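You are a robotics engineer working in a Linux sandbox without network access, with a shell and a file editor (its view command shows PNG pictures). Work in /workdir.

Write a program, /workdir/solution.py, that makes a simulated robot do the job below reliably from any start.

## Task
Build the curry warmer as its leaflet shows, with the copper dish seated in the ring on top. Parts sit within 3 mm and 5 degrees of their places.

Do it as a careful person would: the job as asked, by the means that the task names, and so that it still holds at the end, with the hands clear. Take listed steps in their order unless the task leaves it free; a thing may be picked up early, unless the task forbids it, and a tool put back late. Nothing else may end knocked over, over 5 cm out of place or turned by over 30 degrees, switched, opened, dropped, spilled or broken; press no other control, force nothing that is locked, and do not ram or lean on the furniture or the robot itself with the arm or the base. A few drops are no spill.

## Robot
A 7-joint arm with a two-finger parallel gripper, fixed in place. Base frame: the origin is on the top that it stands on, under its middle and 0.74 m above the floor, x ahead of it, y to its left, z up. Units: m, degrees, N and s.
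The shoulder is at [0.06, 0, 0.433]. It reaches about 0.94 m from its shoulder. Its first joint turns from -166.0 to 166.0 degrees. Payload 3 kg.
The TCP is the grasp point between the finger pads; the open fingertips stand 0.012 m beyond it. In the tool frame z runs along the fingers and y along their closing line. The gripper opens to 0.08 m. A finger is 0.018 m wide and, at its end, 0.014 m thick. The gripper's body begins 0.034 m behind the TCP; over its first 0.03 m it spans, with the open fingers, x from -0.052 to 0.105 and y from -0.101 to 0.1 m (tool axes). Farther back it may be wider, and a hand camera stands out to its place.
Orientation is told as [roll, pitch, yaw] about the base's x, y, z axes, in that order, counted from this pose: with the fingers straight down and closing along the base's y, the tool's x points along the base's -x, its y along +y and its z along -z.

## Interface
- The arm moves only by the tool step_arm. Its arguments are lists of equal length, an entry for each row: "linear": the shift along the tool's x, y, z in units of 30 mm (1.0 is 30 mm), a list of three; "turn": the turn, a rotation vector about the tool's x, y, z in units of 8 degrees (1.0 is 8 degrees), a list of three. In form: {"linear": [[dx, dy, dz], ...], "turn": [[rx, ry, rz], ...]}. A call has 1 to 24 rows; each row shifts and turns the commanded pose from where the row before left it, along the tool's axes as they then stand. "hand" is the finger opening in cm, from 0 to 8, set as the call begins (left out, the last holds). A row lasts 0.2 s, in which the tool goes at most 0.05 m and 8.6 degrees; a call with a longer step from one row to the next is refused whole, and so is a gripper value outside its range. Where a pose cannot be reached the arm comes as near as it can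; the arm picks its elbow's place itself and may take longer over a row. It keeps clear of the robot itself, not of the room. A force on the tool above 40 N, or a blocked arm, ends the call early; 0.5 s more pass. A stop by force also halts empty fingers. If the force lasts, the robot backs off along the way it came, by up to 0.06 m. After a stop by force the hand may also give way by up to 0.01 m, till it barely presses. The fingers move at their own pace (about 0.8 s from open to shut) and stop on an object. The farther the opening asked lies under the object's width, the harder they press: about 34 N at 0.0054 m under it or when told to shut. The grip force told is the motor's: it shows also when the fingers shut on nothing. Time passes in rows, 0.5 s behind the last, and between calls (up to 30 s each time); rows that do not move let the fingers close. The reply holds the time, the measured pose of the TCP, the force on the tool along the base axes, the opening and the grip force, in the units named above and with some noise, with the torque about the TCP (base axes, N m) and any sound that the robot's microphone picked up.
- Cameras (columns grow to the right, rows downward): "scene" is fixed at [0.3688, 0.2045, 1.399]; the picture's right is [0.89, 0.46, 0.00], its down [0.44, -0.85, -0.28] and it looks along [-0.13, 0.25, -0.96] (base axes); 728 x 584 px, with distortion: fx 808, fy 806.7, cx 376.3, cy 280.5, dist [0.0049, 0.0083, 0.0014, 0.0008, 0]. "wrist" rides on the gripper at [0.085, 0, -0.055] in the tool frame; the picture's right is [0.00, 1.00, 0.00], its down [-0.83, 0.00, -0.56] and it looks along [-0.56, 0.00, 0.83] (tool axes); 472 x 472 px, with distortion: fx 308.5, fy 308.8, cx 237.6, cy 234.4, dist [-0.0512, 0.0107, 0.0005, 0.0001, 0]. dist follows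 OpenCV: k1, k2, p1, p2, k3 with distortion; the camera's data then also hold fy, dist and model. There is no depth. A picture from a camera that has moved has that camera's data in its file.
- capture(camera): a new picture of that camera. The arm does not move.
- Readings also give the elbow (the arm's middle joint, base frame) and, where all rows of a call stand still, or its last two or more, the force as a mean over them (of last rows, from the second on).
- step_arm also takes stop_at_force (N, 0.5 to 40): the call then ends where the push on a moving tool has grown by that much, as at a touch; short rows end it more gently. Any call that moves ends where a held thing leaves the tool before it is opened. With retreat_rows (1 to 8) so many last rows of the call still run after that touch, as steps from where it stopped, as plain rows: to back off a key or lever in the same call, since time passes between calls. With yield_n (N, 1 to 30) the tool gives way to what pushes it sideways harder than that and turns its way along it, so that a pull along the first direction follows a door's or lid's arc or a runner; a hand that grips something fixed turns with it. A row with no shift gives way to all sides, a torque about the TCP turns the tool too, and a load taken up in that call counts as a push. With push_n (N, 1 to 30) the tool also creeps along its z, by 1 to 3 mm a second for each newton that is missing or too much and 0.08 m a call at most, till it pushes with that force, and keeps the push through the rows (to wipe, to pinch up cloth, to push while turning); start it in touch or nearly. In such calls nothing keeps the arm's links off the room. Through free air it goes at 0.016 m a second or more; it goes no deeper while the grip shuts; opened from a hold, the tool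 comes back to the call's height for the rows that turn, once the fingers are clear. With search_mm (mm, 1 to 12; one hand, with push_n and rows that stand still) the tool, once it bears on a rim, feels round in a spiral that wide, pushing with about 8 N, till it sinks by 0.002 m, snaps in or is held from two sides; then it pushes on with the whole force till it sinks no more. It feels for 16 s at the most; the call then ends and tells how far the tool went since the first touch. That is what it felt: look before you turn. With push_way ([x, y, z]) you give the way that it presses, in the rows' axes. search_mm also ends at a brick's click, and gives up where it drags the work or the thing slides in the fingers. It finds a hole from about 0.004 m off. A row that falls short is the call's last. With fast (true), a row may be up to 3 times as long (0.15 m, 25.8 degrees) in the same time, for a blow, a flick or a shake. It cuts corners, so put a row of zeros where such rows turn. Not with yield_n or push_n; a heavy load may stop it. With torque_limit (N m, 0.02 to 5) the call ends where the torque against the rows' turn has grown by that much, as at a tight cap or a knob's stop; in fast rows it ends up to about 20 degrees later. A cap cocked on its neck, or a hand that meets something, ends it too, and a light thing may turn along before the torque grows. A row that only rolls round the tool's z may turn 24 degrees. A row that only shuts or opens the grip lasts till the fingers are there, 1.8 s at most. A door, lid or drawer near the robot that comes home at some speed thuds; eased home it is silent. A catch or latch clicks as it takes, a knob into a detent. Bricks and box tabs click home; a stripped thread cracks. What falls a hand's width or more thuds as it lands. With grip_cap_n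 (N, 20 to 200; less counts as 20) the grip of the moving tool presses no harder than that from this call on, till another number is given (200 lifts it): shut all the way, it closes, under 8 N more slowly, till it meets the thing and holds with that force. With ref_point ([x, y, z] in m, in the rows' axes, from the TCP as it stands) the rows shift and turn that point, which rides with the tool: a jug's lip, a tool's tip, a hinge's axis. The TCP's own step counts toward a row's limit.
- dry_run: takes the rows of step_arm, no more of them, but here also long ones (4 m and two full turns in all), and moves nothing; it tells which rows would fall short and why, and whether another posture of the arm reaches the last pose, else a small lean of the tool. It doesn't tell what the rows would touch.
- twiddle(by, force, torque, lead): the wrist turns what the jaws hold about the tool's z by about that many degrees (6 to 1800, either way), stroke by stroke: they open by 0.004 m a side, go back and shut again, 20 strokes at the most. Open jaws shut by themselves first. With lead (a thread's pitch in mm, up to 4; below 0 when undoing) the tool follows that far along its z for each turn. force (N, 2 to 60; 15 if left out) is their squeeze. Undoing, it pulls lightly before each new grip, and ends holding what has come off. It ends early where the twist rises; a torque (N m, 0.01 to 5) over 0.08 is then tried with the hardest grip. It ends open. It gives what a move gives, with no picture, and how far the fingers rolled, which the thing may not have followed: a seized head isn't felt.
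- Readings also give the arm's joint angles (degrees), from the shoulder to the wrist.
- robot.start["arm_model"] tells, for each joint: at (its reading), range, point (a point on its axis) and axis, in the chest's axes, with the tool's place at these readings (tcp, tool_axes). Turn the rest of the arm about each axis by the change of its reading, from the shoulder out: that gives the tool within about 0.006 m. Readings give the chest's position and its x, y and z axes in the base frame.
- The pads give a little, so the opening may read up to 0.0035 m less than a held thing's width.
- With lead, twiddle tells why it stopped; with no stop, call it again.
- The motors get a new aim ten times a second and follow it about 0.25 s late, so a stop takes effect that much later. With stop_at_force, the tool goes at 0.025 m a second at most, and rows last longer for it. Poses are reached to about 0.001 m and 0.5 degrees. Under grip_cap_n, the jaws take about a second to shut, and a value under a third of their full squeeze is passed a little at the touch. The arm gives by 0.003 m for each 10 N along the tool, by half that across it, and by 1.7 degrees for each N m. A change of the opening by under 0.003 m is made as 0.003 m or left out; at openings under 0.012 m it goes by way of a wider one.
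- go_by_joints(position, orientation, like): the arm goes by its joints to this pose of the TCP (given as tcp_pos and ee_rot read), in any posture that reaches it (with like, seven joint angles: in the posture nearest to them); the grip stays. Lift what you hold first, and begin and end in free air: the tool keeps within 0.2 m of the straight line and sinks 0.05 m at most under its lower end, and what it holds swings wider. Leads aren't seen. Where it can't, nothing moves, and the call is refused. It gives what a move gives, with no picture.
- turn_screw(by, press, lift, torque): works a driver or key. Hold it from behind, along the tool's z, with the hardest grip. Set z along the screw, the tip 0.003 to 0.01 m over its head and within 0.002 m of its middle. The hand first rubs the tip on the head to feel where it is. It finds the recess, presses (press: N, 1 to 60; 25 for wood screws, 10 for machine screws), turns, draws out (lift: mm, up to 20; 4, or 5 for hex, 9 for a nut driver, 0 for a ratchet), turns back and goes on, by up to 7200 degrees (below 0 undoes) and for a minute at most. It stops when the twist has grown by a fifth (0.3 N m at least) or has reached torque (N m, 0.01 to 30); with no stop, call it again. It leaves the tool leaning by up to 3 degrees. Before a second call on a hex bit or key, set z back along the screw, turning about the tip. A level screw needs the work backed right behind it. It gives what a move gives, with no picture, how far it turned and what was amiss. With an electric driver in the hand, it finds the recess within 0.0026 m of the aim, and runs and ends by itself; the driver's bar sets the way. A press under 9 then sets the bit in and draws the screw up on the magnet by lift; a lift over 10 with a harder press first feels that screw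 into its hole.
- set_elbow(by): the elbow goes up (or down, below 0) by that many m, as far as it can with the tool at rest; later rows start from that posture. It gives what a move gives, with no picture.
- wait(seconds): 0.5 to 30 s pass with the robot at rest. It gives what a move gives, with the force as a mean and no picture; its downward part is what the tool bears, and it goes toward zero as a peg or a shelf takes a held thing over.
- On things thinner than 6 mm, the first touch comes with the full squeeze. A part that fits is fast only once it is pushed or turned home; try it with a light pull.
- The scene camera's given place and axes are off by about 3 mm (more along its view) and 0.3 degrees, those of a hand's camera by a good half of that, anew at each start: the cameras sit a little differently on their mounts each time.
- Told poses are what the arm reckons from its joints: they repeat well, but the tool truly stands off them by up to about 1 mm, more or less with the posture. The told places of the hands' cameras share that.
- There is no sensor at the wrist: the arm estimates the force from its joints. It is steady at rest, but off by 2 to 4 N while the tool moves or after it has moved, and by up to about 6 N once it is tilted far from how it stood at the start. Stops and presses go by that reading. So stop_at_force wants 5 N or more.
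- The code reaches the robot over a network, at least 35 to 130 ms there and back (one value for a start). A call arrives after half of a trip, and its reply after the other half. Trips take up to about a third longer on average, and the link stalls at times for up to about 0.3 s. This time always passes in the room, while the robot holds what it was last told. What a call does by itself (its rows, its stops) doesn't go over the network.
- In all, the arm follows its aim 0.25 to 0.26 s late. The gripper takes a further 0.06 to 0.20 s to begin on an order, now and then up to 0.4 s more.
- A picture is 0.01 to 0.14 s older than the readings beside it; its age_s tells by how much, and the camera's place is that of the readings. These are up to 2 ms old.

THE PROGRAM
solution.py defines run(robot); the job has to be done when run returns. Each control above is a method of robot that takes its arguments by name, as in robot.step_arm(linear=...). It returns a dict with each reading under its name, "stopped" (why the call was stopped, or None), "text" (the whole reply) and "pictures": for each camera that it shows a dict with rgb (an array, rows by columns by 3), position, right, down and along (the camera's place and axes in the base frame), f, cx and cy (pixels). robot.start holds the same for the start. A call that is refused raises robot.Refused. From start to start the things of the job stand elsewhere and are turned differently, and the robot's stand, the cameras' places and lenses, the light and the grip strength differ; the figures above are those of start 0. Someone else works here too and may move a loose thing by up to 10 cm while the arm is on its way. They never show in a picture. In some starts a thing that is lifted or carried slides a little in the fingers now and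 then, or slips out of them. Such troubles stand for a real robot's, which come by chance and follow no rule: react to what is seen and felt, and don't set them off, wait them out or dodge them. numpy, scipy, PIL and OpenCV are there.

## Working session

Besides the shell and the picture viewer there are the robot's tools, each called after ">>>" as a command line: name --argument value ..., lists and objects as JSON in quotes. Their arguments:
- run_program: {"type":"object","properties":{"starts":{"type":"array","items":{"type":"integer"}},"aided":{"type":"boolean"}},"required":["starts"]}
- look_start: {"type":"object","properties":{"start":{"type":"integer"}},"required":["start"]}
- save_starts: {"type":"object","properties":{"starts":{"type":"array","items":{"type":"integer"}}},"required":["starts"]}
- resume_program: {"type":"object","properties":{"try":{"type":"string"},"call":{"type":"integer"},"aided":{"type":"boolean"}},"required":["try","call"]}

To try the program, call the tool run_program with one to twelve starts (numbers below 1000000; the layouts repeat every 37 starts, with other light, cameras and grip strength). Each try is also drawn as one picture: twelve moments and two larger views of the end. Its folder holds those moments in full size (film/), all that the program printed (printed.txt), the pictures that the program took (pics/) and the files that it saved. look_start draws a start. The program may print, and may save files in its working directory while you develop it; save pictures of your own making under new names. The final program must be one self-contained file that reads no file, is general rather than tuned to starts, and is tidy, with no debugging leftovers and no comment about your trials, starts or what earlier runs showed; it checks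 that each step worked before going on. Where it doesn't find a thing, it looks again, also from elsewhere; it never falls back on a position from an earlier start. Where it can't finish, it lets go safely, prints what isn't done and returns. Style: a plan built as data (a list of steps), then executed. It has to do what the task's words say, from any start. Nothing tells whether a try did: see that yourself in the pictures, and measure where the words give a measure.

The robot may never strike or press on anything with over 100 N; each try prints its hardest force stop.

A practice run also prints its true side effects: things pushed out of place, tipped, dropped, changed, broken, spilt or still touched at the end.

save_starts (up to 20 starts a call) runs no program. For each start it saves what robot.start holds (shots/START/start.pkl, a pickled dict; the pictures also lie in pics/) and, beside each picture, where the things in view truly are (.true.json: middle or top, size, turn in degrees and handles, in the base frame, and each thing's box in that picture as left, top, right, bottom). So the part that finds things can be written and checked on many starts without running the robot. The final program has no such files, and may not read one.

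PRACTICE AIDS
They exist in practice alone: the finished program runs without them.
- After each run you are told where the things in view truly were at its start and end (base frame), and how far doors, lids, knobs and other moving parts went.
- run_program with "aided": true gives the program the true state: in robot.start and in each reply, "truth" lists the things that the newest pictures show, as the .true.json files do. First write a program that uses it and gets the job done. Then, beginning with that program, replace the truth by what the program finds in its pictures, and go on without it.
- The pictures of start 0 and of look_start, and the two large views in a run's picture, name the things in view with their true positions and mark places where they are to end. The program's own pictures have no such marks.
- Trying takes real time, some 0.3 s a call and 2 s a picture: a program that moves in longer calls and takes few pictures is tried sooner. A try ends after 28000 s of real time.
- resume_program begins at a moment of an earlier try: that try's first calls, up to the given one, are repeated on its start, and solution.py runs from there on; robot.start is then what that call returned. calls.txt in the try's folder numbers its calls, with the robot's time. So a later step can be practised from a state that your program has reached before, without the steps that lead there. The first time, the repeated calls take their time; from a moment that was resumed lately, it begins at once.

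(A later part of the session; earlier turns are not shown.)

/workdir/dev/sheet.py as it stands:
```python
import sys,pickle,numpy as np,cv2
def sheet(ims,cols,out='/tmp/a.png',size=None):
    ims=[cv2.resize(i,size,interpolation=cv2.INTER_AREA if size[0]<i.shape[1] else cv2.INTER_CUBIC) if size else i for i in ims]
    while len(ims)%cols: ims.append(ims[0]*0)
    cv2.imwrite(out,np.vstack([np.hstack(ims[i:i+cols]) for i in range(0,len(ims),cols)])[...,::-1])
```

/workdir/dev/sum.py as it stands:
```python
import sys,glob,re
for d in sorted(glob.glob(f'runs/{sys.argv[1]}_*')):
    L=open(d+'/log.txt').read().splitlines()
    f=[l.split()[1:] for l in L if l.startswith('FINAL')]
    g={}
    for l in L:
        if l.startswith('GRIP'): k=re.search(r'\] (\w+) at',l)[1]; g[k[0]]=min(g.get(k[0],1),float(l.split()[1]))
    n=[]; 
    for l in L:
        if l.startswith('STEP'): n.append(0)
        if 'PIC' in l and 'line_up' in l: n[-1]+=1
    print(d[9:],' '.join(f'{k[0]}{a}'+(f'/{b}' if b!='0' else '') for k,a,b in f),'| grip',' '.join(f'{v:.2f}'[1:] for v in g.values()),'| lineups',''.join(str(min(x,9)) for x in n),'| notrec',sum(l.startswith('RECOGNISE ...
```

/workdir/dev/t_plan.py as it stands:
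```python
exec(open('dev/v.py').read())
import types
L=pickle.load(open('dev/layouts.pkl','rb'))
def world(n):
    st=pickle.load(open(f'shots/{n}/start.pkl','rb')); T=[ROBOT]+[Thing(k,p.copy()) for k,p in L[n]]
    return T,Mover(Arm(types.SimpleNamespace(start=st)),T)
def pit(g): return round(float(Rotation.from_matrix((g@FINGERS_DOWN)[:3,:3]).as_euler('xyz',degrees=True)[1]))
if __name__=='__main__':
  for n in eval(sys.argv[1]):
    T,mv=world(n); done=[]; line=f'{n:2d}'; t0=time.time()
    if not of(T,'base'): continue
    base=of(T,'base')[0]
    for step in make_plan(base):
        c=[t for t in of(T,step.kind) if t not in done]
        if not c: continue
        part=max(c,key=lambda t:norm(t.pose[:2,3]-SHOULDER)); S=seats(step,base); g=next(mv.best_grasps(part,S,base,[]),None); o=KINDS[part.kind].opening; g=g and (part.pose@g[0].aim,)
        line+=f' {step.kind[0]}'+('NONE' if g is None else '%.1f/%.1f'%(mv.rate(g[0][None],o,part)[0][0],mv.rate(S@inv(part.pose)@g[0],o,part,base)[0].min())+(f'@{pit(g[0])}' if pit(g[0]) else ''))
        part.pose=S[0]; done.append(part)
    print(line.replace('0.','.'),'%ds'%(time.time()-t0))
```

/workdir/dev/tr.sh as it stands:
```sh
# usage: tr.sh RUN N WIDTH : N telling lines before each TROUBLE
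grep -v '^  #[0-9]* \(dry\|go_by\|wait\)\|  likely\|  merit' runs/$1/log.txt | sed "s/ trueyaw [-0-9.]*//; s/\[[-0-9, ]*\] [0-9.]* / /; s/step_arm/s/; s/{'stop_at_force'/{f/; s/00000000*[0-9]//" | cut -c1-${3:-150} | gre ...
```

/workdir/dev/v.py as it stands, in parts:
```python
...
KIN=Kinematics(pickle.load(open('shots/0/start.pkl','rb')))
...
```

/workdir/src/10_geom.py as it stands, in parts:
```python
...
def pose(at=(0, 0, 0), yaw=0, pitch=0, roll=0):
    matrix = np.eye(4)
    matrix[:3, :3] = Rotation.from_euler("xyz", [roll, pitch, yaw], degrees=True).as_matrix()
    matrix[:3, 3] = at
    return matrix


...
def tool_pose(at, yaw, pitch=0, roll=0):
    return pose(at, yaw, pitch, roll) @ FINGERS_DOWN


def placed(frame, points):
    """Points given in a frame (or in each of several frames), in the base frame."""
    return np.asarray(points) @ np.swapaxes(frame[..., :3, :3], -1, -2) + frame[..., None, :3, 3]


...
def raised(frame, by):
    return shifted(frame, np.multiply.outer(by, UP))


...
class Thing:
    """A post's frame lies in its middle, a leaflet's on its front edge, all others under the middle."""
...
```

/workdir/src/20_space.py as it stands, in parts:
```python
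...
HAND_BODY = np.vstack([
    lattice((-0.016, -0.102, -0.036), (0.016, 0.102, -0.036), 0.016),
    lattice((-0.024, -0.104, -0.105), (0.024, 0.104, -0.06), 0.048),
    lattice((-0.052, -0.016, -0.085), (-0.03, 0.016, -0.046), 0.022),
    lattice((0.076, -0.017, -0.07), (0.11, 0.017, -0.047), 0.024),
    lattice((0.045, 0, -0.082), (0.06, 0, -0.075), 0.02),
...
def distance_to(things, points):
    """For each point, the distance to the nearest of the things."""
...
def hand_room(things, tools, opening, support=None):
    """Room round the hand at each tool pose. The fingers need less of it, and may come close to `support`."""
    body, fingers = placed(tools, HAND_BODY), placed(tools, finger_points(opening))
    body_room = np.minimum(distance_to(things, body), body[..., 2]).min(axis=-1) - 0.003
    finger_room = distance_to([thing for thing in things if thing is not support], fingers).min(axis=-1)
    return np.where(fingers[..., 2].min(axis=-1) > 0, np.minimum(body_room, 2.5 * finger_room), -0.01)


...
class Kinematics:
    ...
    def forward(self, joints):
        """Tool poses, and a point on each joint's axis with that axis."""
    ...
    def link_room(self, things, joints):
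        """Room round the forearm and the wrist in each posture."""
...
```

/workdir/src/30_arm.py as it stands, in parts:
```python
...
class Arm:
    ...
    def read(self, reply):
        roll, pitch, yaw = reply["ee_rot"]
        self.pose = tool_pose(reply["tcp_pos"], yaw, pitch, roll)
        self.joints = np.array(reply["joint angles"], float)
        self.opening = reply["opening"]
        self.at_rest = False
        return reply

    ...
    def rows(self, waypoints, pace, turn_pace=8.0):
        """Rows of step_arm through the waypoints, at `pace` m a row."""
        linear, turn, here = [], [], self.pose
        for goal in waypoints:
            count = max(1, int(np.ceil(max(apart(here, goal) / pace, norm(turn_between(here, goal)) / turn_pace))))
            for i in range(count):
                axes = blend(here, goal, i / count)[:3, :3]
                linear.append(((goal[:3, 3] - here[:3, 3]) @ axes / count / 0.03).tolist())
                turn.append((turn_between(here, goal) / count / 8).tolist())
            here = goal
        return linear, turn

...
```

```bash
cd /workdir; python dev/sum.py 014; awk '/STEP post 4/{f=1} f' runs/014_start57/log.txt | grep -v '^  #[0-9]* \(wait\)\|  likely\|  merit' | sed "s/ trueyaw [-0-9.]*//; s/step_arm/s/; s/{'stop_at_force'/{f/; s/00000000*[0-9]//" | cut -c1-190 | head -120
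```

```text
start47 t0.9 t1.5 p0.7 p0.7 p0.4 p1.0 r0.0/1 d0.0/1 | grip .89 .71 .73 .75 | lineups 202222222 | notrec 1 notconf 1 short 0 ref 0
start50 t0.4 t1.1 p0.6 p1.3 p0.6 p0.5 r1.4 d1.0 | grip .86 .66 .70 .75 | lineups 22222222 | notrec 0 notconf 0 short 0 ref 1
start51 t0.0 t1.0 p0.5 p0.7 p1.4 p0.7 r1.0/1 d1.4/1 | grip .87 .76 .70 .76 | lineups 22222222 | notrec 0 notconf 0 short 0 ref 0
start52 t0.1 t1.4 p1.0 p1.6 p0.4 p1.4 r1.4 d1.0/1 | grip .89 .67 .57 .74 | lineups 222222922 | notrec 0 notconf 0 short 0 ref 0
start53 t1.1 t0.3 p0.9 p0.7 p0.5 p0.5 r1.0 d1.4 | grip .90 .79 .74 .77 | lineups 22222222 | notrec 0 notconf 0 short 0 ref 0
start54 t0.4 t0.7 p0.9 p0.1 p0.9 p0.1 r0.0 d2.0/3 | grip .86 .65 .73 .64 | lineups 22222222 | notrec 0 notconf 0 short 0 ref 0
start55 t0.9 t0.5 p1.2 p1.0 p0.2 p0.2 r1.0 d0.0 | grip .88 .73 .75 .72 | lineups 22222222 | notrec 0 notconf 0 short 0 ref 0
start57 t0.6 t1.1 p0.3 p0.3 p0.3 | grip .87 .65 | lineups 2222201990000 | notrec 3 notconf 0 short 0 ref 2
start59 t0.4 t0.7 p0.9 p0.1 p0.1 p0.1 r1.0 d1.0 | grip .87 .75 .76 .64 | lineups 22222223 | notrec 0 notconf 0 short 0 ref 0
start61 t0.2 t0.2 p0.8 p0.2 p1.0 p1.0 r0.0 d2.0/2 | grip .86 .61 .70 .66 | lineups 22222322 | notrec 0 notconf 0 short 0 ref 1
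start62 t0.3 t0.3 p0.5 p0.5 p0.5 p0.5 r1.0 d1.0/1 | grip .87 .69 .72 .75 | lineups 22222222 | notrec 0 notconf 0 short 0 ref 2
start65 t1.0 t1.0 p0.9 p0.9 p0.1 p1.3 r0.0 d1.0 | grip .89 .67 .73 .66 | lineups 22222222 | notrec 0 notconf 0 short 0 ref 0
STEP post 4
  #263 PIC 56 scene keep_track
  #264 go_by_joints   [0.1188, 0.2734, 0.1309] [0.0, 14.9, 79.8] F [-1.5, 1.4, 2.8] 0.0796 0.0 [81, 10, -3, 166, 0, 19, -2] 354.1  
  #266 PIC 57 wrist is_seated/locate/close_ups
  #267 go_by_joints   [0.1178, 0.2726, 0.131] [0.0, 0.0, -99.8] F [-1.0, -1.4, 2.0] 0.0796 0.1 [58, 13, 3, 167, -71, 1, -129] 359.2  
  #269 PIC 58 wrist is_seated/locate/close_ups
RECOGNISE True post at [0.1165 0.2618 0.0456] yaw 123.7 tilt 0.0 ERR [-1.5 -1.2 -1.4] tilt 0
  #270 go_by_joints   [0.1165, 0.2623, 0.2001] [0.2, 30.0, 78.9] F [-1.2, -1.1, 1.8] 0.0796 0.1 [67, -1, 11, 159, 0, 52, -1] 365.2  
  #272 go_by_joints   [0.1165, 0.2621, 0.1196] [0.0, 30.1, 78.7] F [-2.1, 0.3, 2.1] 0.0796 0.0 [75, 16, 2, 157, -2, 37, 1] 367.5  
  #274 s 1 {'hand': 2.78} [0.1165, 0.2619, 0.1197] [0.0, 30.1, 78.7] F [-1.8, 0.4, 2.5] 0.0283 0.0 [75, 16, 2, 157, -2, 37, 1] 369.8  
  #276 dry every row is in reach
  #277 s 1  [0.1166, 0.2621, 0.1056] [0.0, 30.1, 78.7] F [-0.6, 0.2, 4.6] 0.0283 0.1 [75, 19, 2, 156, -2, 35, 1] 371.7  
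  #279 PIC 59 wrist pick_up
CONFIRM True 0.74 post at [0.1166 0.2618 0.0456] yaw 123.7 tilt 0.0 ERR [-1.4 -1.2 -1.4] tilt 0
  #280 s 3 {f: 10} [0.1163, 0.2619, 0.0956] [0.0, 30.1, 78.7] F [-1.1, -1.6, 2.0] 0.0283 0.1 [75, 21, 2, 156, -2, 33, 1] 374.1  
  #282 s 9 {f: 10} [0.1161, 0.2613, 0.0604] [0.0, 30.1, 78.7] F [-2.0, -0.3, 1.9] 0.0283 0.0 [76, 29, 2, 153, -3, 28, 2] 377.6  
  #284 s 1 {'hand': 0} [0.1161, 0.2614, 0.0606] [0.0, 30.0, 78.7] F [-2.1, -0.2, 2.0] 0.0139 43.1 [76, 29, 2, 153, -3, 28, 2] 379.9  
  #286 s 4  [0.1163, 0.2612, 0.0741] [0.0, 30.0, 78.7] F [-1.2, 0.2, 0.1] 0.0139 42.9 [75, 26, 2, 154, -3, 30, 2] 382.3  
  #287 dry every row is in reach
  #289 s 24  [0.1455, 0.4751, 0.0948] [0.3, 30.0, 125.2] F [-0.7, 1.2, 1.9] 0.0 30.7 [84, 37, 1, 119, -25, 50, -20] 388.3 stopped in row 21: the held thing left the tool; the commanded pose 
TROUBLE the part has left the fingers
  #290 s 1 {'hand': 0.8} [0.1454, 0.4751, 0.0947] [0.2, 30.0, 125.1] F [-0.4, 0.9, 2.9] 0.0079 0.0 [84, 37, 1, 119, -25, 50, -20] 389.3  
  #292 s 3  [0.1456, 0.4752, 0.1406] [0.2, 29.9, 125.1] F [-1.2, 1.2, 0.5] 0.0079 0.2 [83, 31, 2, 121, -24, 54, -21] 391.6  
  #293 s 1 {'hand': 8.0} [0.1456, 0.4754, 0.1404] [0.3, 30.0, 125.1] F [-1.3, 1.2, 0.5] 0.0799 0.1 [83, 31, 2, 121, -24, 54, -21] 393.1  
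STEP post 4
  #295 PIC 60 scene keep_track
  #296 go_by_joints   [0.1511, 0.4663, 0.1647] [0.0, -0.3, 120.0] F [-0.7, -1.4, 1.2] 0.0799 0.0 [76, 19, 2, 142, -2, 19, -40] 396.1  
  #298 PIC 61 wrist is_seated/locate/close_ups
  #299 go_by_joints   [0.1356, 0.4713, 0.1648] [0.1, -0.1, 19.8] F [-1.7, -0.8, 1.2] 0.0799 0.0 [82, 19, -1, 141, 0, 20, 61] 400.7  
  #301 PIC 62 wrist is_seated/locate/close_ups
RECOGNISE False post at [0.1454 0.4751 0.0798] yaw 170.1 tilt 0.3 ERR [18.4 -8.9 72.8] tilt 90
  #302 go_by_joints   [0.0132, 0.4268, 0.3545] [0.1, -0.2, 19.9] F [-1.3, -1.4, 2.6] 0.0799 0.1 [94, -14, 2, 147, 0, 47, 76] 404.1  
  #304 PIC 63 wrist is_seated/locate/search
  #305 PIC 64 scene is_seated/locate/search
  #306 go_by_joints   [0.1121, 0.4783, 0.1196] [0.1, 0.2, 39.8] F [-0.6, -1.0, 1.2] 0.0799 0.0 [83, 27, 1, 138, 0, 15, 44] 407.9  
  #308 PIC 65 wrist is_seated/locate/close_ups
  #309 go_by_joints   [0.1283, 0.4783, 0.1195] [-0.1, 0.0, 140.1] F [-1.2, -0.5, 2.0] 0.0799 0.1 [82, 27, 0, 138, 1, 15, -59] 412.5  
  #311 PIC 66 wrist is_seated/locate/close_ups
RECOGNISE True post at [0.1238 0.4815 0.0076] yaw 113.0 tilt 91.8 ERR [-3.2 -2.5  0.6] tilt 90
  #312 go_by_joints   [0.1301, 0.4674, 0.1201] [0.0, -13.2, 113.0] F [-0.1, -0.6, 3.3] 0.0799 0.0 [63, 28, 18, 146, 13, -4, -48] 415.8  
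  #314 s 1 {'hand': 2.4} [0.13, 0.4673, 0.1203] [0.0, -13.2, 112.9] F [-1.6, -1.3, 2.4] 0.0243 0.1 [63, 28, 18, 146, 13, -4, -48] 418.2  
  #316 dry every row is in reach
  #317 s 3  [0.1291, 0.4679, 0.0605] [0.0, -13.2, 112.9] F [-1.2, -2.4, 2.8] 0.0243 0.0 [64, 40, 16, 141, 12, -10, -49] 420.6  
  #319 PIC 67 wrist pick_up
CONFIRM True 0.56 post at [0.1253 0.4821 0.0076] yaw 113.2 tilt 91.8 ERR [-1.7 -1.9  0.6] tilt 90
  #320 s 3 {f: 10} [0.1312, 0.4684, 0.0514] [0.0, -13.2, 113.4] F [-1.4, -1.5, 1.2] 0.0243 0.1 [64, 41, 15, 140, 11, -11, -49] 423.0  
  #322 s 9 {f: 10} [0.1314, 0.4686, 0.0164] [0.0, -13.2, 113.4] F [-2.0, -2.1, 1.7] 0.0243 0.1 [65, 48, 14, 136, 10, -14, -50] 426.4  
  #324 s 1 {'hand': 0} [0.1314, 0.4687, 0.0167] [0.0, -13.1, 112.9] F [-1.9, -2.2, 2.2] 0.0128 42.9 [65, 48, 14, 136, 10, -14, -49] 428.5  
  #326 s 4  [0.1314, 0.4684, 0.0303] [0.0, -13.1, 112.9] F [-1.0, -2.1, 1.0] 0.0128 43.0 [65, 45, 15, 138, 10, -13, -49] 430.9  
  #327 dry every row is in reach
  #329 s 24  [0.1555, 0.6135, 0.1208] [-0.1, 48.1, 16.8] F [-2.9, -2.6, 2.2] 0.0128 42.3 [75, 57, -6, 80, 42, 81, 32] 437.7  
  #330 s 8  [0.1665, 0.6778, 0.1344] [0.1, 74.9, -26.2] F [-2.2, -2.8, 1.8] 0.0128 43.1 [62, 60, 6, 85, 79, 73, 37] 439.9  
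  #332 PIC 68 wrist set_in/line_up
GRIP 0.65 [-10.4   0.7 -15.3] post at [0.1591 0.681  0.1182] yaw -26.1 tilt 172.1 ERR [ 1.1 -1.  -0.8] tilt 178
CONFIRM True 0.85 base at [0.1462 0.6189 0.0002] yaw 33.6 tilt 0.0 ERR [-2.8 -1.1  0.2] tilt 0
TROUBLE there is no way to carry the part
  #333 dry every row is in reach
  #334 s 24  [0.2388, 0.467, 0.0744] [0.3, -3.7, 84.2] F [-2.9, -0.7, 0.4] 0.0126 43.2 [74, 36, -2, 134, 18, 7, -30] 447.9  
  #335 s 1  [0.2402, 0.4571, 0.0662] [-0.1, -7.5, 89.2] F [-0.5, -1.6, 1.7] 0.0126 42.9 [66, 37, 4, 136, 18, -1, -37] 448.7  
  #337 s 10 {f: 7} [0.2403, 0.457, 0.0295] [-0.1, -7.4, 89.6] F [-2.0, -1.4, 1.0] 0.0126 43.2 [65, 44, 5, 133, 16, -4, -38] 452.3  
  #339 s 8 {f: 7} [0.2404, 0.4569, 0.0203] [0.0, -7.7, 89.2] F [-2.4, -0.8, 4.3] 0.0128 43.3 [64, 46, 6, 132, 16, -5, -38] 455.6  
  #341 s 1 {'hand': 2.6599999999999997} [0.2408, 0.4567, 0.0202] [0.0, -7.7, 89.2] F [-2.2, -1.7, 1.2] 0.0266 0.1 [64, 46, 6, 132, 16, -5, -38] 458.1  
  #343 s 7  [0.2402, 0.457, 0.1175] [0.0, -7.2, 89.2] F [-1.4, -2.3, 1.4] 0.0266 0.1 [68, 28, 2, 140, 16, 5, -35] 461.1  
  #344 s 1 {'hand': 8.0} [0.2408, 0.457, 0.1175] [0.4, -7.2, 89.1] F [-2.3, -1.1, 1.2] 0.0799 0.0 [68, 28, 2, 140, 16, 6, -35] 462.5  
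STEP post 4
  #346 PIC 69 scene keep_track
  #347 go_by_joints   [0.2433, 0.462, 0.12] [0.1, -0.2, 100.1] F [-0.2, -0.6, 1.5] 0.0799 0.1 [68, 28, 0, 136, 0, 16, -32] 465.1  
  #349 PIC 70 wrist is_seated/locate/close_ups
  #350 go_by_joints   [0.2492, 0.479, 0.1201] [-0.1, 0.0, -140.2] F [-2.1, -0.9, 1.6] 0.0799 0.0 [67, 30, 1, 132, -1, 18, -151] 470.1  
  #352 PIC 71 wrist is_seated/locate/close_ups
RECOGNISE True post at [0.2394 0.4703 0.006 ] yaw -91.4 tilt 89.7 ERR [-1.6 -1.7 -1. ] tilt 90
  #353 go_by_joints   [0.2394, 0.4553, 0.1201] [0.1, -14.6, 88.4] F [-1.2, -1.7, 2.8] 0.0799 0.0 [54, 29, 14, 144, 8, -6, -31] 475.8  
  #355 s 1 {'hand': 2.4} [0.2394, 0.4553, 0.1201] [0.1, -14.6, 88.5] F [-1.2, -1.7, 2.7] 0.0245 0.0 [54, 29, 14, 144, 8, -6, -31] 478.2  
  #357 dry every row is in reach
  #358 s 4  [0.2391, 0.4554, 0.059] [0.1, -14.6, 88.5] F [-1.4, -1.0, 2.7] 0.0245 0.1 [56, 41, 12, 139, 7, -12, -32] 480.8  
  #360 PIC 72 wrist pick_up
CONFIRM True 0.76 post at [0.2395 0.4708 0.006 ] yaw -91.4 tilt 89.7 ERR [-1.5 -1.2 -1. ] tilt 90
  #361 s 3 {f: 10} [0.2388, 0.4562, 0.0493] [-0.4, -15.0, 89.1] F [-1.0, -2.0, 1.8] 0.0245 0.1 [56, 43, 11, 138, 6, -14, -32] 483.2  
  #363 s 9 {f: 10} [0.2385, 0.4557, 0.0144] [0.1, -15.0, 88.4] F [-0.4, -1.4, 1.6] 0.0245 0.0 [56, 49, 11, 134, 6, -16, -32] 486.6  
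  #365 s 1 {'hand': 0} [0.2385, 0.4558, 0.0145] [0.1, -14.5, 88.4] F [-0.1, -0.8, 1.8] 0.0128 42.6 [56, 49, 11, 134, 6, -16, -32] 488.7  
  #367 s 4  [0.2385, 0.4557, 0.0294] [0.1, -14.5, 88.4] F [-2.1, -1.6, 0.8] 0.0128 43.1 [56, 46, 11, 136, 6, -15, -32] 491.1  
  #368 dry every row is in reach
  #370 s 24  [0.1808, 0.6505, 0.1414] [1.4, 64.3, -11.7] F [-2.6, -5.5, 0.9] 0.0128 43.2 [64, 57, 2, 84, 63, 77, 39] 497.9  
  #371 s 3  [0.1675, 0.6776, 0.1294] [0.9, 75.4, -25.8] F [-2.3, -3.1, 2.4] 0.0128 43.4 [60, 60, 8, 85, 78, 72, 36] 499.1  
  #373 PIC 73 wrist set_in/line_up
GRIP 0.78 [-9.4 -1.  15.7] post at [0.1589 0.6808 0.1137] yaw 153.4 tilt 0.6 ERR [-2.1 -0.2  0.7] tilt 180
CONFIRM True 0.85 base at [0.146  0.6193 0.0003] yaw 33.3 tilt 0.0 ERR [-3.  -0.7  0.3] tilt 0
  #374 s 12 {f: 7} [0.1688, 0.6789, 0.0833] [-3.6, 74.7, -30.0] F [-2.1, -4.9, 4.6] 0.0128 43.0 [60, 68, 8, 79, 76, 72, 37] 503.5  
  #376 PIC 74 wrist set_in/line_up
GRIP 0.77 [-9.8 -1.  15.6] post at [0.1596 0.6821 0.0677] yaw 153.4 tilt 1.3 ERR [-2.4  0.1  0.7] tilt 179
CONFIRM True 0.82 base at [0.146  0.6195 0.0005] yaw 33.3 tilt 0.0 ERR [-3.  -0.5  0.5] tilt 0
  #377 s 3 {f: 12} [0.1681, 0.6796, 0.0824] [-2.6, 74.0, -29.1] F [-1.9, -4.9, 2.9] 0.0128 43.1 [60, 67, 8, 79, 76, 71, 37] 506.2 stopped in row 3: the force on the tool changed by as much a
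  #379 s 13 {f: 12} [0.1683, 0.68, 0.0819] [-2.7, 73.8, -29.4] F [-2.8, -3.9, 5.6] 0.0128 42.7 [60, 67, 8, 79, 76, 70, 37] 509.0 stopped in row 6: the force on the tool changed by as much as
  #381 s 3  [0.1688, 0.6788, 0.093] [-2.1, 74.4, -28.9] F [-0.4, -4.1, 1.3] 0.0128 42.8 [59, 66, 9, 81, 76, 71, 37] 511.3  
  #383 s 3 {f: 7} [0.1681, 0.6801, 0.0842] [-0.5, 75.1, -27.3] F [-2.9, -4.2, 6.5] 0.0128 42.9 [59, 68, 9, 79, 76, 71, 36] 513.5  
  #385 PIC 75 wrist set_in/line_up
GRIP 0.78 [-9.2 -1.3 15.3] post at [0.1593 0.683  0.0689] yaw 153.2 tilt 0.5 ERR [-1.7 -0.   0.9] tilt 180
CONFIRM True 0.84 base at [0.1457 0.6193 0.0006] yaw 33.3 tilt 0.0 ERR [-3.3 -0.7  0.6] tilt 0
  #386 s 3 {f: 12} [0.1676, 0.68, 0.0827] [-2.6, 74.3, -29.0] F [-1.6, -3.3, 1.2] 0.0128 42.9 [59, 68, 9, 79, 76, 71, 37] 516.2 stopped in row 3: the force on the tool changed by as much as 
  #388 s 13 {f: 12} [0.1677, 0.6804, 0.0826] [-1.7, 74.1, -28.5] F [-2.0, -4.8, 1.4] 0.0128 42.7 [59, 68, 9, 79, 76, 70, 37] 518.9 stopped in row 5: the force on the tool changed by as much 
  #390 s 3  [0.1679, 0.6799, 0.0934] [-1.2, 74.7, -28.0] F [-1.5, -4.9, 2.7] 0.0128 42.8 [59, 66, 10, 80, 76, 70, 36] 521.1  
  #392 s 3 {f: 7} [0.1672, 0.6793, 0.0847] [1.3, 75.3, -25.5] F [-0.8, -3.6, 5.3] 0.0128 43.1 [59, 68, 10, 80, 76, 71, 35] 523.4  
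  #394 PIC 76 wrist set_in/line_up
GRIP 0.77 [-9.6 -1.1 15.5] post at [0.1583 0.6825 0.069 ] yaw 153.3 tilt 0.2 ERR [-2.7 -0.5  1. ] tilt 180
CONFIRM True 0.84 base at [0.1459 0.6195 0.0007] yaw 33.4 tilt 0.0 ERR [-3.1 -0.5  0.7] tilt 0
  #395 s 3 {f: 12} [0.1683, 0.6793, 0.0836] [0.0, 74.6, -26.9] F [-2.8, -3.8, 4.1] 0.0128 42.3 [59, 67, 10, 80, 76, 70, 36] 526.0 stopped in row 3: the force on the tool changed by as much a
  #397 s 14 {f: 12} [0.1681, 0.6797, 0.0835] [-0.7, 74.7, -27.5] F [-1.9, -4.2, 4.7] 0.0128 43.4 [59, 68, 10, 79, 75, 70, 36] 528.7 stopped in row 5: the force on the tool changed by as much
  #399 s 3  [0.1672, 0.6787, 0.0944] [1.3, 75.6, -25.1] F [-1.3, -3.7, 1.1] 0.0128 42.6 [58, 66, 10, 80, 75, 71, 36] 531.0  
  #401 s 3 {f: 7} [0.1685, 0.6799, 0.0844] [0.4, 75.1, -26.6] F [-2.6, -2.8, 4.8] 0.0128 43.7 [58, 68, 10, 79, 75, 70, 36] 533.2  
  #403 PIC 77 wrist set_in/line_up
GRIP 0.76 [-9.4 -1.2 15.6] post at [0.1596 0.6831 0.0688] yaw 153.1 tilt 0.4 ERR [-1.4  0.1  0.8] tilt 180
CONFIRM True 0.82 base at [0.1462 0.6196 0.0008] yaw 33.5 tilt 0.0 ERR [-2.8 -0.4  0.8] tilt 0
  #404 s 3 {f: 12} [0.1689, 0.6813, 0.0834] [-1.5, 74.7, -28.2] F [-1.1, -4.2, 5.4] 0.0128 43.1 [58, 68, 10, 79, 75, 70, 37] 535.8 stopped in row 3: the force on the tool changed by as much 
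  #406 s 14 {f: 12} [0.168, 0.6804, 0.0835] [-0.7, 74.7, -27.5] F [-2.7, -4.2, 2.2] 0.0128 42.9 [58, 68, 11, 79, 75, 70, 36] 538.5 stopped in row 5: the force on the tool changed by as much 
  #408 s 3  [0.168, 0.6788, 0.0949] [0.8, 76.0, -25.6] F [-2.2, -4.4, 1.0] 0.0128 42.6 [57, 67, 11, 80, 74, 71, 36] 540.8  
  #410 s 4 {f: 7} [0.1683, 0.6795, 0.084] [-0.7, 75.0, -27.5] F [-1.8, -3.3, 5.0] 0.0128 42.6 [58, 68, 11, 79, 74, 70, 36] 543.3  
  #412 PIC 78 wrist set_in/line_up
GRIP 0.77 [-9.4 -0.9 15.6] post at [0.1595 0.6828 0.0682] yaw 153.2 tilt 0.5 ERR [-1.5 -0.2  0.2] tilt 180
CONFIRM True 0.80 base at [0.1464 0.6195 0.0009] yaw 33.6 tilt 0.0 ERR [-2.6 -0.5  0.9] tilt 0
  #413 s 3 {f: 12} [0.1675, 0.6804, 0.083] [-1.8, 74.7, -28.2] F [-3.1, -4.6, 7.7] 0.0128 42.9 [58, 68, 11, 79, 74, 70, 37] 545.9 stopped in row 3: the force on the tool changed by as much a
```

```bash
cd /workdir && cat dev/show.py; ls runs/014_start57/film | head -20; python dev/show.py 014_start57 "[68,73,74,75]" 4 400
```

```text
import sys,pickle,numpy as np,cv2
sys.path.insert(0,'dev')
from sheet import sheet
def load(run):
    S=pickle.load(open(f'runs/{run}/shots.pkl','rb'))
    for s in S: s['pic']['rgb']=cv2.imdecode(s['pic']['rgb'],1)
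    return S
def lab(im,t):
    im=im.copy(); cv2.putText(im,str(t),(5,25),0,.8,(0,255,255),2); return im
if __name__=='__main__':
    S=load(sys.argv[1]); idx=eval(sys.argv[2]); cols=int(sys.argv[3]) if len(sys.argv)>3 else 4; z=int(sys.argv[4]) if len(sys.argv)>4 else 472
    sheet([lab(S[i]['pic']['rgb'],i) for i in idx],cols,size=(z,z))
00_0s.png
01_24s.png
02_79s.png
03_137s.png
04_219s.png
05_325s.png
06_428s.png
07_515s.png
08_634s.png
09_819s.png
10_903s.png
11_945s.png
```

View /tmp/a.png

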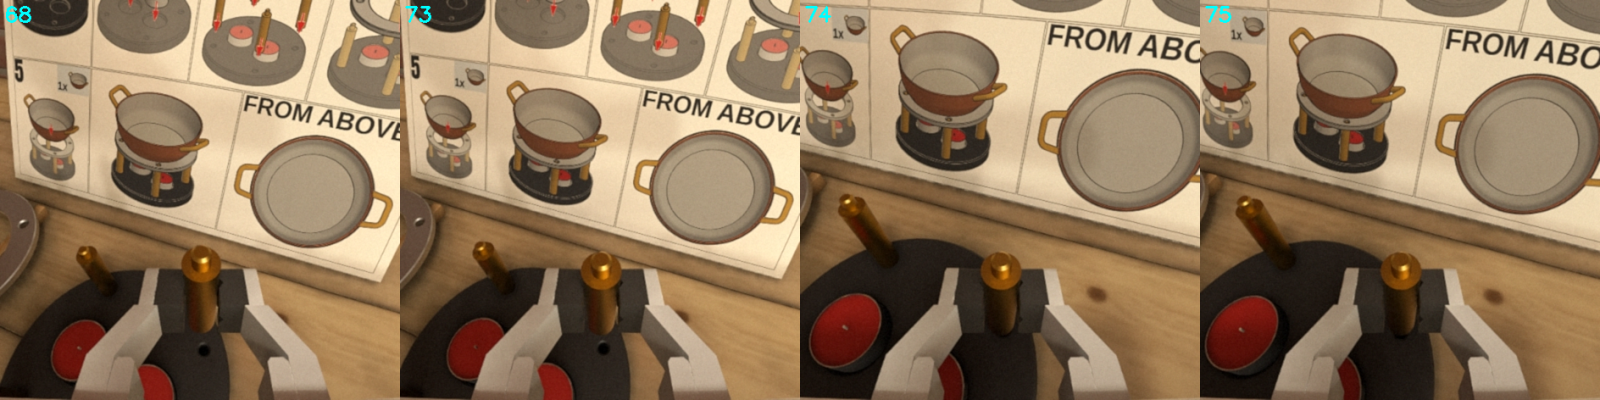

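View /workdir/runs/014_start57/film.png

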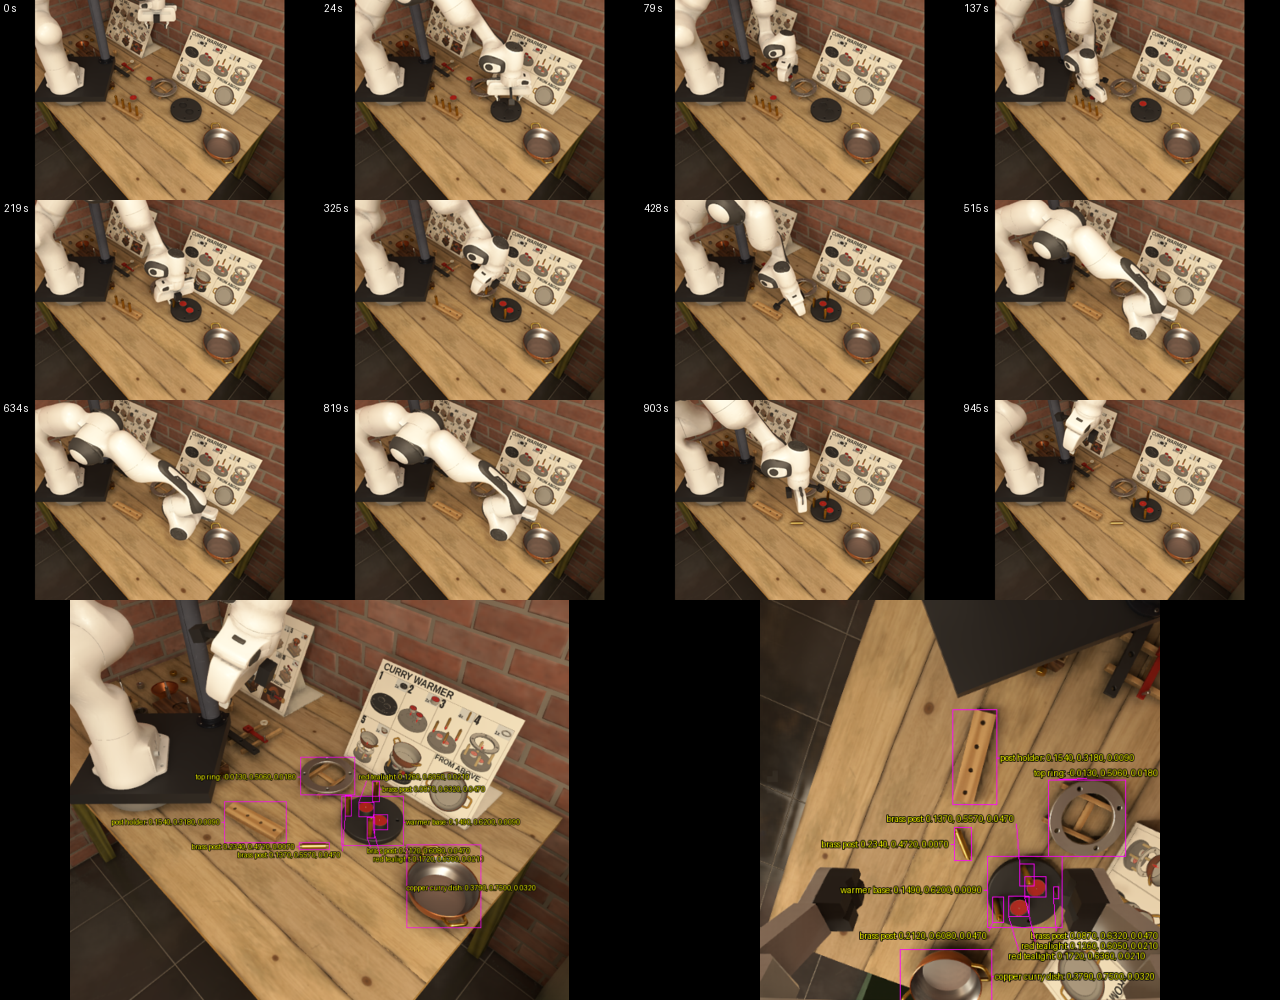

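```bash
cd /workdir && python - <<'E'
import cv2
a=cv2.imread('runs/014_start57/film/07_515s.png'); print(a.shape)
h,w=a.shape[:2]
c=a[int(.35*h):int(.9*h),int(.4*w):int(.95*w)]
cv2.imwrite('/tmp/b.png',cv2.resize(c,None,fx=2.5,fy=2.5,interpolation=cv2.INTER_CUBIC))
E
cat dev/v.py | head -60; cat dev/t_lying.py
```

```text
(400, 640, 3)
import sys,json,time,pickle; sys.path.insert(0,'dev')
from show import *
for f in ('10_geom','20_space','30_arm','35_mover','40_vision','45_eyes','50_task'): exec(compile(open(f'src/{f}.py').read(),f,'exec'))
np.set_printoptions(precision=2,suppress=True,linewidth=200)
NAMES={'warmer base':'base','brass post':'post','red tealight':'tealight','top ring':'ring','copper curry dish':'dish','post holder':'holder','ring rest':'rest','curry warmer leaflet':'leaflet'}
def true_things(tr):
    return [Thing(NAMES[t['name']],pose([*t['centre'][:2],t['centre'][2] if t['name']=='brass post' else t['foot_top_z'][0]],t['yaw'],t['tilt'])@pose((0,-.0965 if 'leaf' in t['name'] else 0,0))) for t in tr or [] if t['name'] in NAMES]
ROBOT=Thing('robot',pose())
KIN=Kinematics(pickle.load(open('shots/0/start.pkl','rb')))
def mkpic(pic,cam,name,st):
    r,pi,y=st['ee_rot']; tool=tool_pose(st['tcp_pos'],y,pi,r); p=Picture(pic,cam,tool,st['opening']); p.tool=tool; p.opening=st['opening']
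    if name=='scene': p.clear=p.without(arm_clouds(KIN,np.array(st['joint angles'],float),tool))
    return p
class Run:
    def __init__(s,name):
        s.name=name; s.S=load(name); s.cams={'wrist':Camera(),'scene':Camera()}; s.pic(0); s.pic(1); s.pic(3)
    def pic(s,i):
        x=s.S[i]; p=mkpic(x['pic'],s.cams[x['cam']],x['cam'],x['state']); p.true=true_things(x['truth']); p.i=i; return p
    def __len__(s): return len(s.S)
def draw(p,things,others=(),z=2,crop=None,mask=False):
    im=p.rgb.copy()
    if mask: im[p.clear<.5]//=2
    im=cv2.resize(im,None,fx=z,fy=z,interpolation=cv2.INTER_CUBIC); allp=[]
    for t in things:
        pts=visible_edges(t,p,[o for o in others if o is not t])[0] if LOOKS[t.kind].rims else np.vstack([x[2] for x in LOOKS[t.kind].patches[:2]])
        if LOOKS[t.kind].marks: pts=np.vstack([pts,LOOKS[t.kind].marks[2]])
        px=(p.project(placed(t.pose,pts))+.5)*z-.5; allp+=[q for q in px if 0<=q[0]<im.shape[1] and 0<=q[1]<im.shape[0]]
        for q in px:
            if np.abs(q).max()<1e4: cv2.circle(im,tuple(int(v*16) for v in q),16,(0,255,255),-1,cv2.LINE_AA,4)
    if crop and allp:
        allp=np.array(allp); c=(allp.min(0)+allp.max(0))/2; h=int((allp.max(0)-allp.min(0)).max()+crop*z)
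        im=cv2.getRectSubPix(im,(h,h),(float(round(c[0])),float(round(c[1]))))
    return im
RUNS=['009_start1','009_start2']+['010_start%d'%n for n in (4,5,8,10,14,19,21,36)]
def of(ts,k): return [t for t in ts if t.kind==k]
def calib(R,show=False):
    P=[R.pic(i) for i in (9,10,11)]; tb=of(P[0].true,'base')[0]; b=Thing('base',tb.pose.copy()); oth=[ROBOT]+[t for t in P[0].true if t.kind!='base']
    s=fit(b,P,oth,(.01,.01,.0002,0,0,5),camera_freedom=(.002,.002,.002,.05,.05,.05))
    if show: print(R.name,round(s,2),(b.pose-tb.pose)[:3,3]*1e3,round(yaw_of(b.pose)-yaw_of(tb.pose),2),R.cams['wrist'].mount[:3,3]*1e3,turn_between(np.eye(4),R.cams['wrist'].mount))
    return b,P
def rimstats(acc,t,p,others,win=1.5):
    pts,tan=visible_edges(t,p,others)
    if not len(pts): return
    w=placed(t.pose,pts); px,n=p.across(w,tan@t.pose[:3,:3].T); sl=np.sum((p.project(w+1e-5*np.eye(3)[:,None])-px)*n,axis=-1).T/1e-5@t.pose[:3,:3]
    m,sh=nearest_edges(p,px,n,win); L=LOOKS[t.kind]
    for r,c,_ in L.rims:
        d=pts-c; k=(abs(norm(d[:,:2],axis=1)-r)<1e-6)&(abs(d[:,2])<1e-6)&(tan[:,2]==0)
        acc.setdefault((t.kind,round(r*1e3,1),round(float(c[2])*1e3,1)),[]).append(np.c_[(sl[k]*d[k]).sum(1)/r,sl[k,2],m[k],sh[k]])
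    k=tan[:,2]==1
    if k.any(): acc.setdefault((t.kind,'wall'),[]).append(np.c_[(sl[k,:2]*pts[k,:2]).sum(1)/L.wall[0],sl[k,2],m[k],sh[k]])
def report(acc):
    for k,v in acc.items():
        v=np.vstack(v)
        if len(v)<5: continue
        w=v[:,3]**2; x=np.linalg.lstsq(v[:,:2]*w[:,None],v[:,2]*w,rcond=1e-3)[0]; print(k,len(v),'dr,dz',x*1e3,'rms px %.2f sharp %.2f'%(np.sqrt(np.average((v[:,2]-v[:,:2]@x)**2,weights=w)),v[:,3].mean()))
def tagged(R):
    """indices of pictures by step and role, for attempts that went through"""
    out=[]; cur=None
    for l in open(f'runs/{R.name}/log.txt'):
        if l.startswith('STEP'): cur=[l[5:].strip(),[],True]; out.append(cur)
exec(open('dev/t_plan.py').read().split("if __name__")[0])
rng=np.random.default_rng(int(sys.argv[1])); tot=bad=0
for n in range(int(sys.argv[1])%2,37,2):
    T,mv=world(n)
    if not of(T,'base') or len(of(T,'post'))<4 or len(of(T,'tealight'))<2: continue
    base=of(T,'base')[0]; done=[]; line=f'{n:2d}'
    for step in make_plan(base)[:6]:
        part=max([t for t in of(T,step.kind) if t not in done],key=lambda t:distance_to([ROBOT],t.pose[:3,3])); S=seats(step,base); o=KINDS[part.kind].opening
        tr=mv.arc(part.pose,S[0],0)[:,:3,3]*(1,1,0)+.012*UP; near=distance_to(of_kind(T,'ring','dish','rest'),tr).min(); nr=distance_to([ROBOT],tr+.07*UP).min()
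        if near<-1: line+=f' [{step.kind[0]} passes {near*1e3:.0f}]'
        if nr<distance_to([ROBOT],tr[0]+.07*UP)-.005 and nr<.09: line+=f' [{step.kind[0]} robot {nr*1e3:.0f}]'
        if step.kind=='post':
            while True:
                c=tr[rng.integers(len(tr))]+np.r_[rng.normal(0,.025,2),0]; c[2]=.025 if norm(c[:2]-base.pose[:2,3])<.075 else .007
                part.pose=pose(c,rng.uniform(0,360),90)
                if distance_to(other_than(T,part),placed(part.pose,CLOUDS['post'])).min()>-.0005: break
            g=next(mv.best_grasps(part,S,base,[]),None); tot+=1
            if g is None:
                bad+=1; anyg=np.isfinite(mv.rate(part.pose@[g.aim for g in grasps(part)],[g.opening for g in grasps(part)],part)[0]).any(); nn=min(other_than(T,part),key=lambda t:distance_to([t],placed(part.pose,CLOUDS['post'])+.004*UP*(c[2]>.01)).min())
                line+=f' NONE(relay={anyg},{nn.kind} {distance_to([nn],c)*1e3:.0f},z{c[2]*1e3:.0f},robot {distance_to([ROBOT],c+.07*UP)*1e3:.0f})'
            else: pass
        part.pose=S[0]; done.append(part)
    len(line)>3 and print(line,flush=True)
print(bad,tot)
```

View /tmp/b.png

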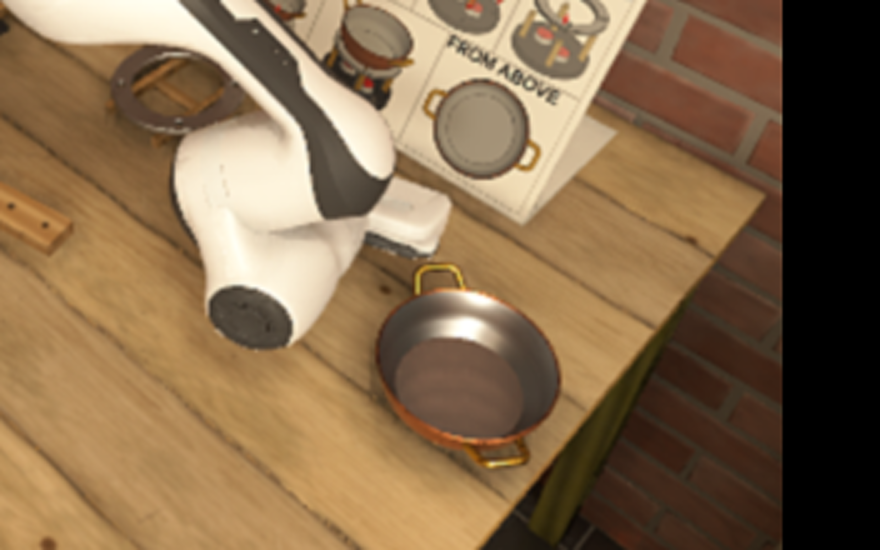

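```bash
cd /workdir && python - <<'E'
exec(open('dev/v.py').read())
T=tool_pose((0.1683,0.68,0.082),-29.4,73.8,-2.7)
print(T)
for p in [(0.212,0.608),(0.087,0.632),(0.137,0.557)]:
    for z in (.0835,.076):
        print(p,z,placed(inv(T),[(p[0]-.003,p[1]-.0007,z)])*1e3)
th=[Thing('post',pose((p[0]-.003,p[1]-.0007,.047))) for p in [(0.212,0.608),(0.087,0.632),(0.137,0.557)]]
dish=Thing('dish',pose((.379-.003,.75,0),6))
for dz in (0,-.01,-.02):
    t=raised(T,dz)
    print(dz,[round(float(hand_room([x],t[None],.0278)[0]),4) for x in th+[dish]], distance_to(th,placed(t,HAND_BODY)).min())
j=np.array([[60,67,8,79,76,70,37.]]); print(KIN.link_room(th+[dish],j)); print(KIN.forward(j)[1])
E
awk '/STEP post 4/{f++} f>=5' runs/014_start57/log.txt | grep -v '^  #[0-9]* \(wait\)\|  likely\|  merit' | sed "s/ trueyaw [-0-9.]*//; s/step_arm/s/; s/{'stop_at_force'/{f/; s/00000000*[0-9]//" | cut -c1-190 | head -24
```

```text
[[-0.24  0.45 -0.86  0.17]
 [ 0.14  0.89  0.43  0.68]
 [ 0.96 -0.01 -0.28  0.08]
 [ 0.    0.    0.    1.  ]]
(0.212, 0.608) 0.0835 [[-18.41 -46.55 -66.62]]
(0.212, 0.608) 0.076 [[-25.61 -46.45 -64.53]]
(0.087, 0.632) 0.0835 [[ 15.26 -81.5   51.05]]
(0.087, 0.632) 0.076 [[  8.06 -81.4   53.14]]
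(0.137, 0.557) 0.0835 [[  -7.16 -125.88  -24.13]]
(0.137, 0.557) 0.076 [[ -14.37 -125.79  -22.04]]
0 [0.0067, 0.0322, 0.0177, 0.0092] 0.00966575938845382
-0.01 [0.0067, 0.0222, 0.0172, -0.0] 0.009653131832805563
-0.02 [0.0067, 0.0122, 0.0122, 0.0051] 0.009653131832805563
[0.05]
[[[0.06 0.   0.43]
  [0.06 0.   0.43]
  [0.21 0.25 0.56]
  [0.21 0.29 0.48]
  [0.31 0.55 0.21]
  [0.31 0.55 0.21]
  [0.26 0.64 0.11]]]
STEP post 4
  #680 PIC 107 scene keep_track
  #681 go_by_joints   [0.2394, 0.461, 0.1201] [-0.1, -0.1, 80.0] F [-1.7, -2.8, 2.7] 0.0799 0.0 [68, 28, 0, 136, -1, 16, -11] 869.0  
  #683 PIC 108 wrist is_seated/locate/close_ups
  #684 go_by_joints   [0.2512, 0.475, 0.1196] [0.2, -0.2, -159.9] F [-2.0, -1.2, 1.5] 0.0799 0.1 [70, 30, -1, 132, 2, 18, -134] 874.0  
  #686 PIC 109 wrist is_seated/locate/close_ups
RECOGNISE False post at [0.2415 0.4714 0.0081] yaw -90.0 tilt 90.0 ERR [ 7.5 -0.6  1.1] tilt 90
  #687 go_by_joints   [0.3824, 0.4714, 0.2835] [0.1, -0.3, 179.9] F [-0.8, -2.2, 2.3] 0.0799 0.1 [54, 15, 1, 122, 0, 43, -124] 877.0  
  #689 PIC 110 wrist is_seated/locate/search
  #690 PIC 111 scene is_seated/locate/search
  #691 go_by_joints   [0.2467, 0.4698, 0.1197] [-0.1, 0.1, -159.9] F [-1.3, -3.2, 3.4] 0.0799 0.1 [66, 29, 2, 134, -3, 17, -130] 880.2  
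  #693 PIC 112 wrist is_seated/locate/close_ups
  #694 go_by_joints   [0.2348, 0.4561, 0.12] [0.0, -0.2, 80.2] F [-0.8, -2.1, 1.8] 0.0799 0.0 [68, 28, 0, 137, -1, 15, -11] 885.2  
  #696 PIC 113 wrist is_seated/locate/close_ups
RECOGNISE False post at [0.2365 0.4664 0.017 ] yaw 75.0 tilt 70.0 ERR [ 2.5 -5.6 10. ] tilt 90
  #697 go_by_joints   [0.2444, 0.4605, 0.1198] [0.1, -0.2, 80.3] F [0.4, -1.4, 1.1] 0.0799 0.1 [67, 28, 1, 136, -1, 16, -12] 887.7  
  #699 PIC 114 wrist is_seated/locate/close_ups
  #700 go_by_joints   [0.2574, 0.4713, 0.12] [-0.1, -0.1, -179.9] F [0.3, -2.3, 1.7] 0.0799 0.1 [68, 30, -1, 133, 2, 18, -114] 892.3  
  #702 PIC 115 wrist is_seated/locate/close_ups
  #703 go_by_joints   [0.2448, 0.4819, 0.1201] [0.1, -0.2, -80.0] F [-0.6, -2.3, 1.4] 0.0799 0.0 [38, 34, 27, 129, -39, 24, -184] 896.0  
  #705 PIC 116 wrist is_seated/locate/close_ups
RECOGNISE True post at [0.2328 0.4704 0.0053] yaw 90.2 tilt 89.7 ERR [-1.2 -1.6 -1.7] tilt 90
TROUBLE the hand cannot get at the post
  #706 s 1 {'hand': 8.0} [0.2449, 0.482, 0.1201] [0.0, -0.2, -80.2] F [-0.9, -2.2, 1.6] 0.0799 0.1 [38, 34, 27, 129, -39, 24, -183] 898.5  
```

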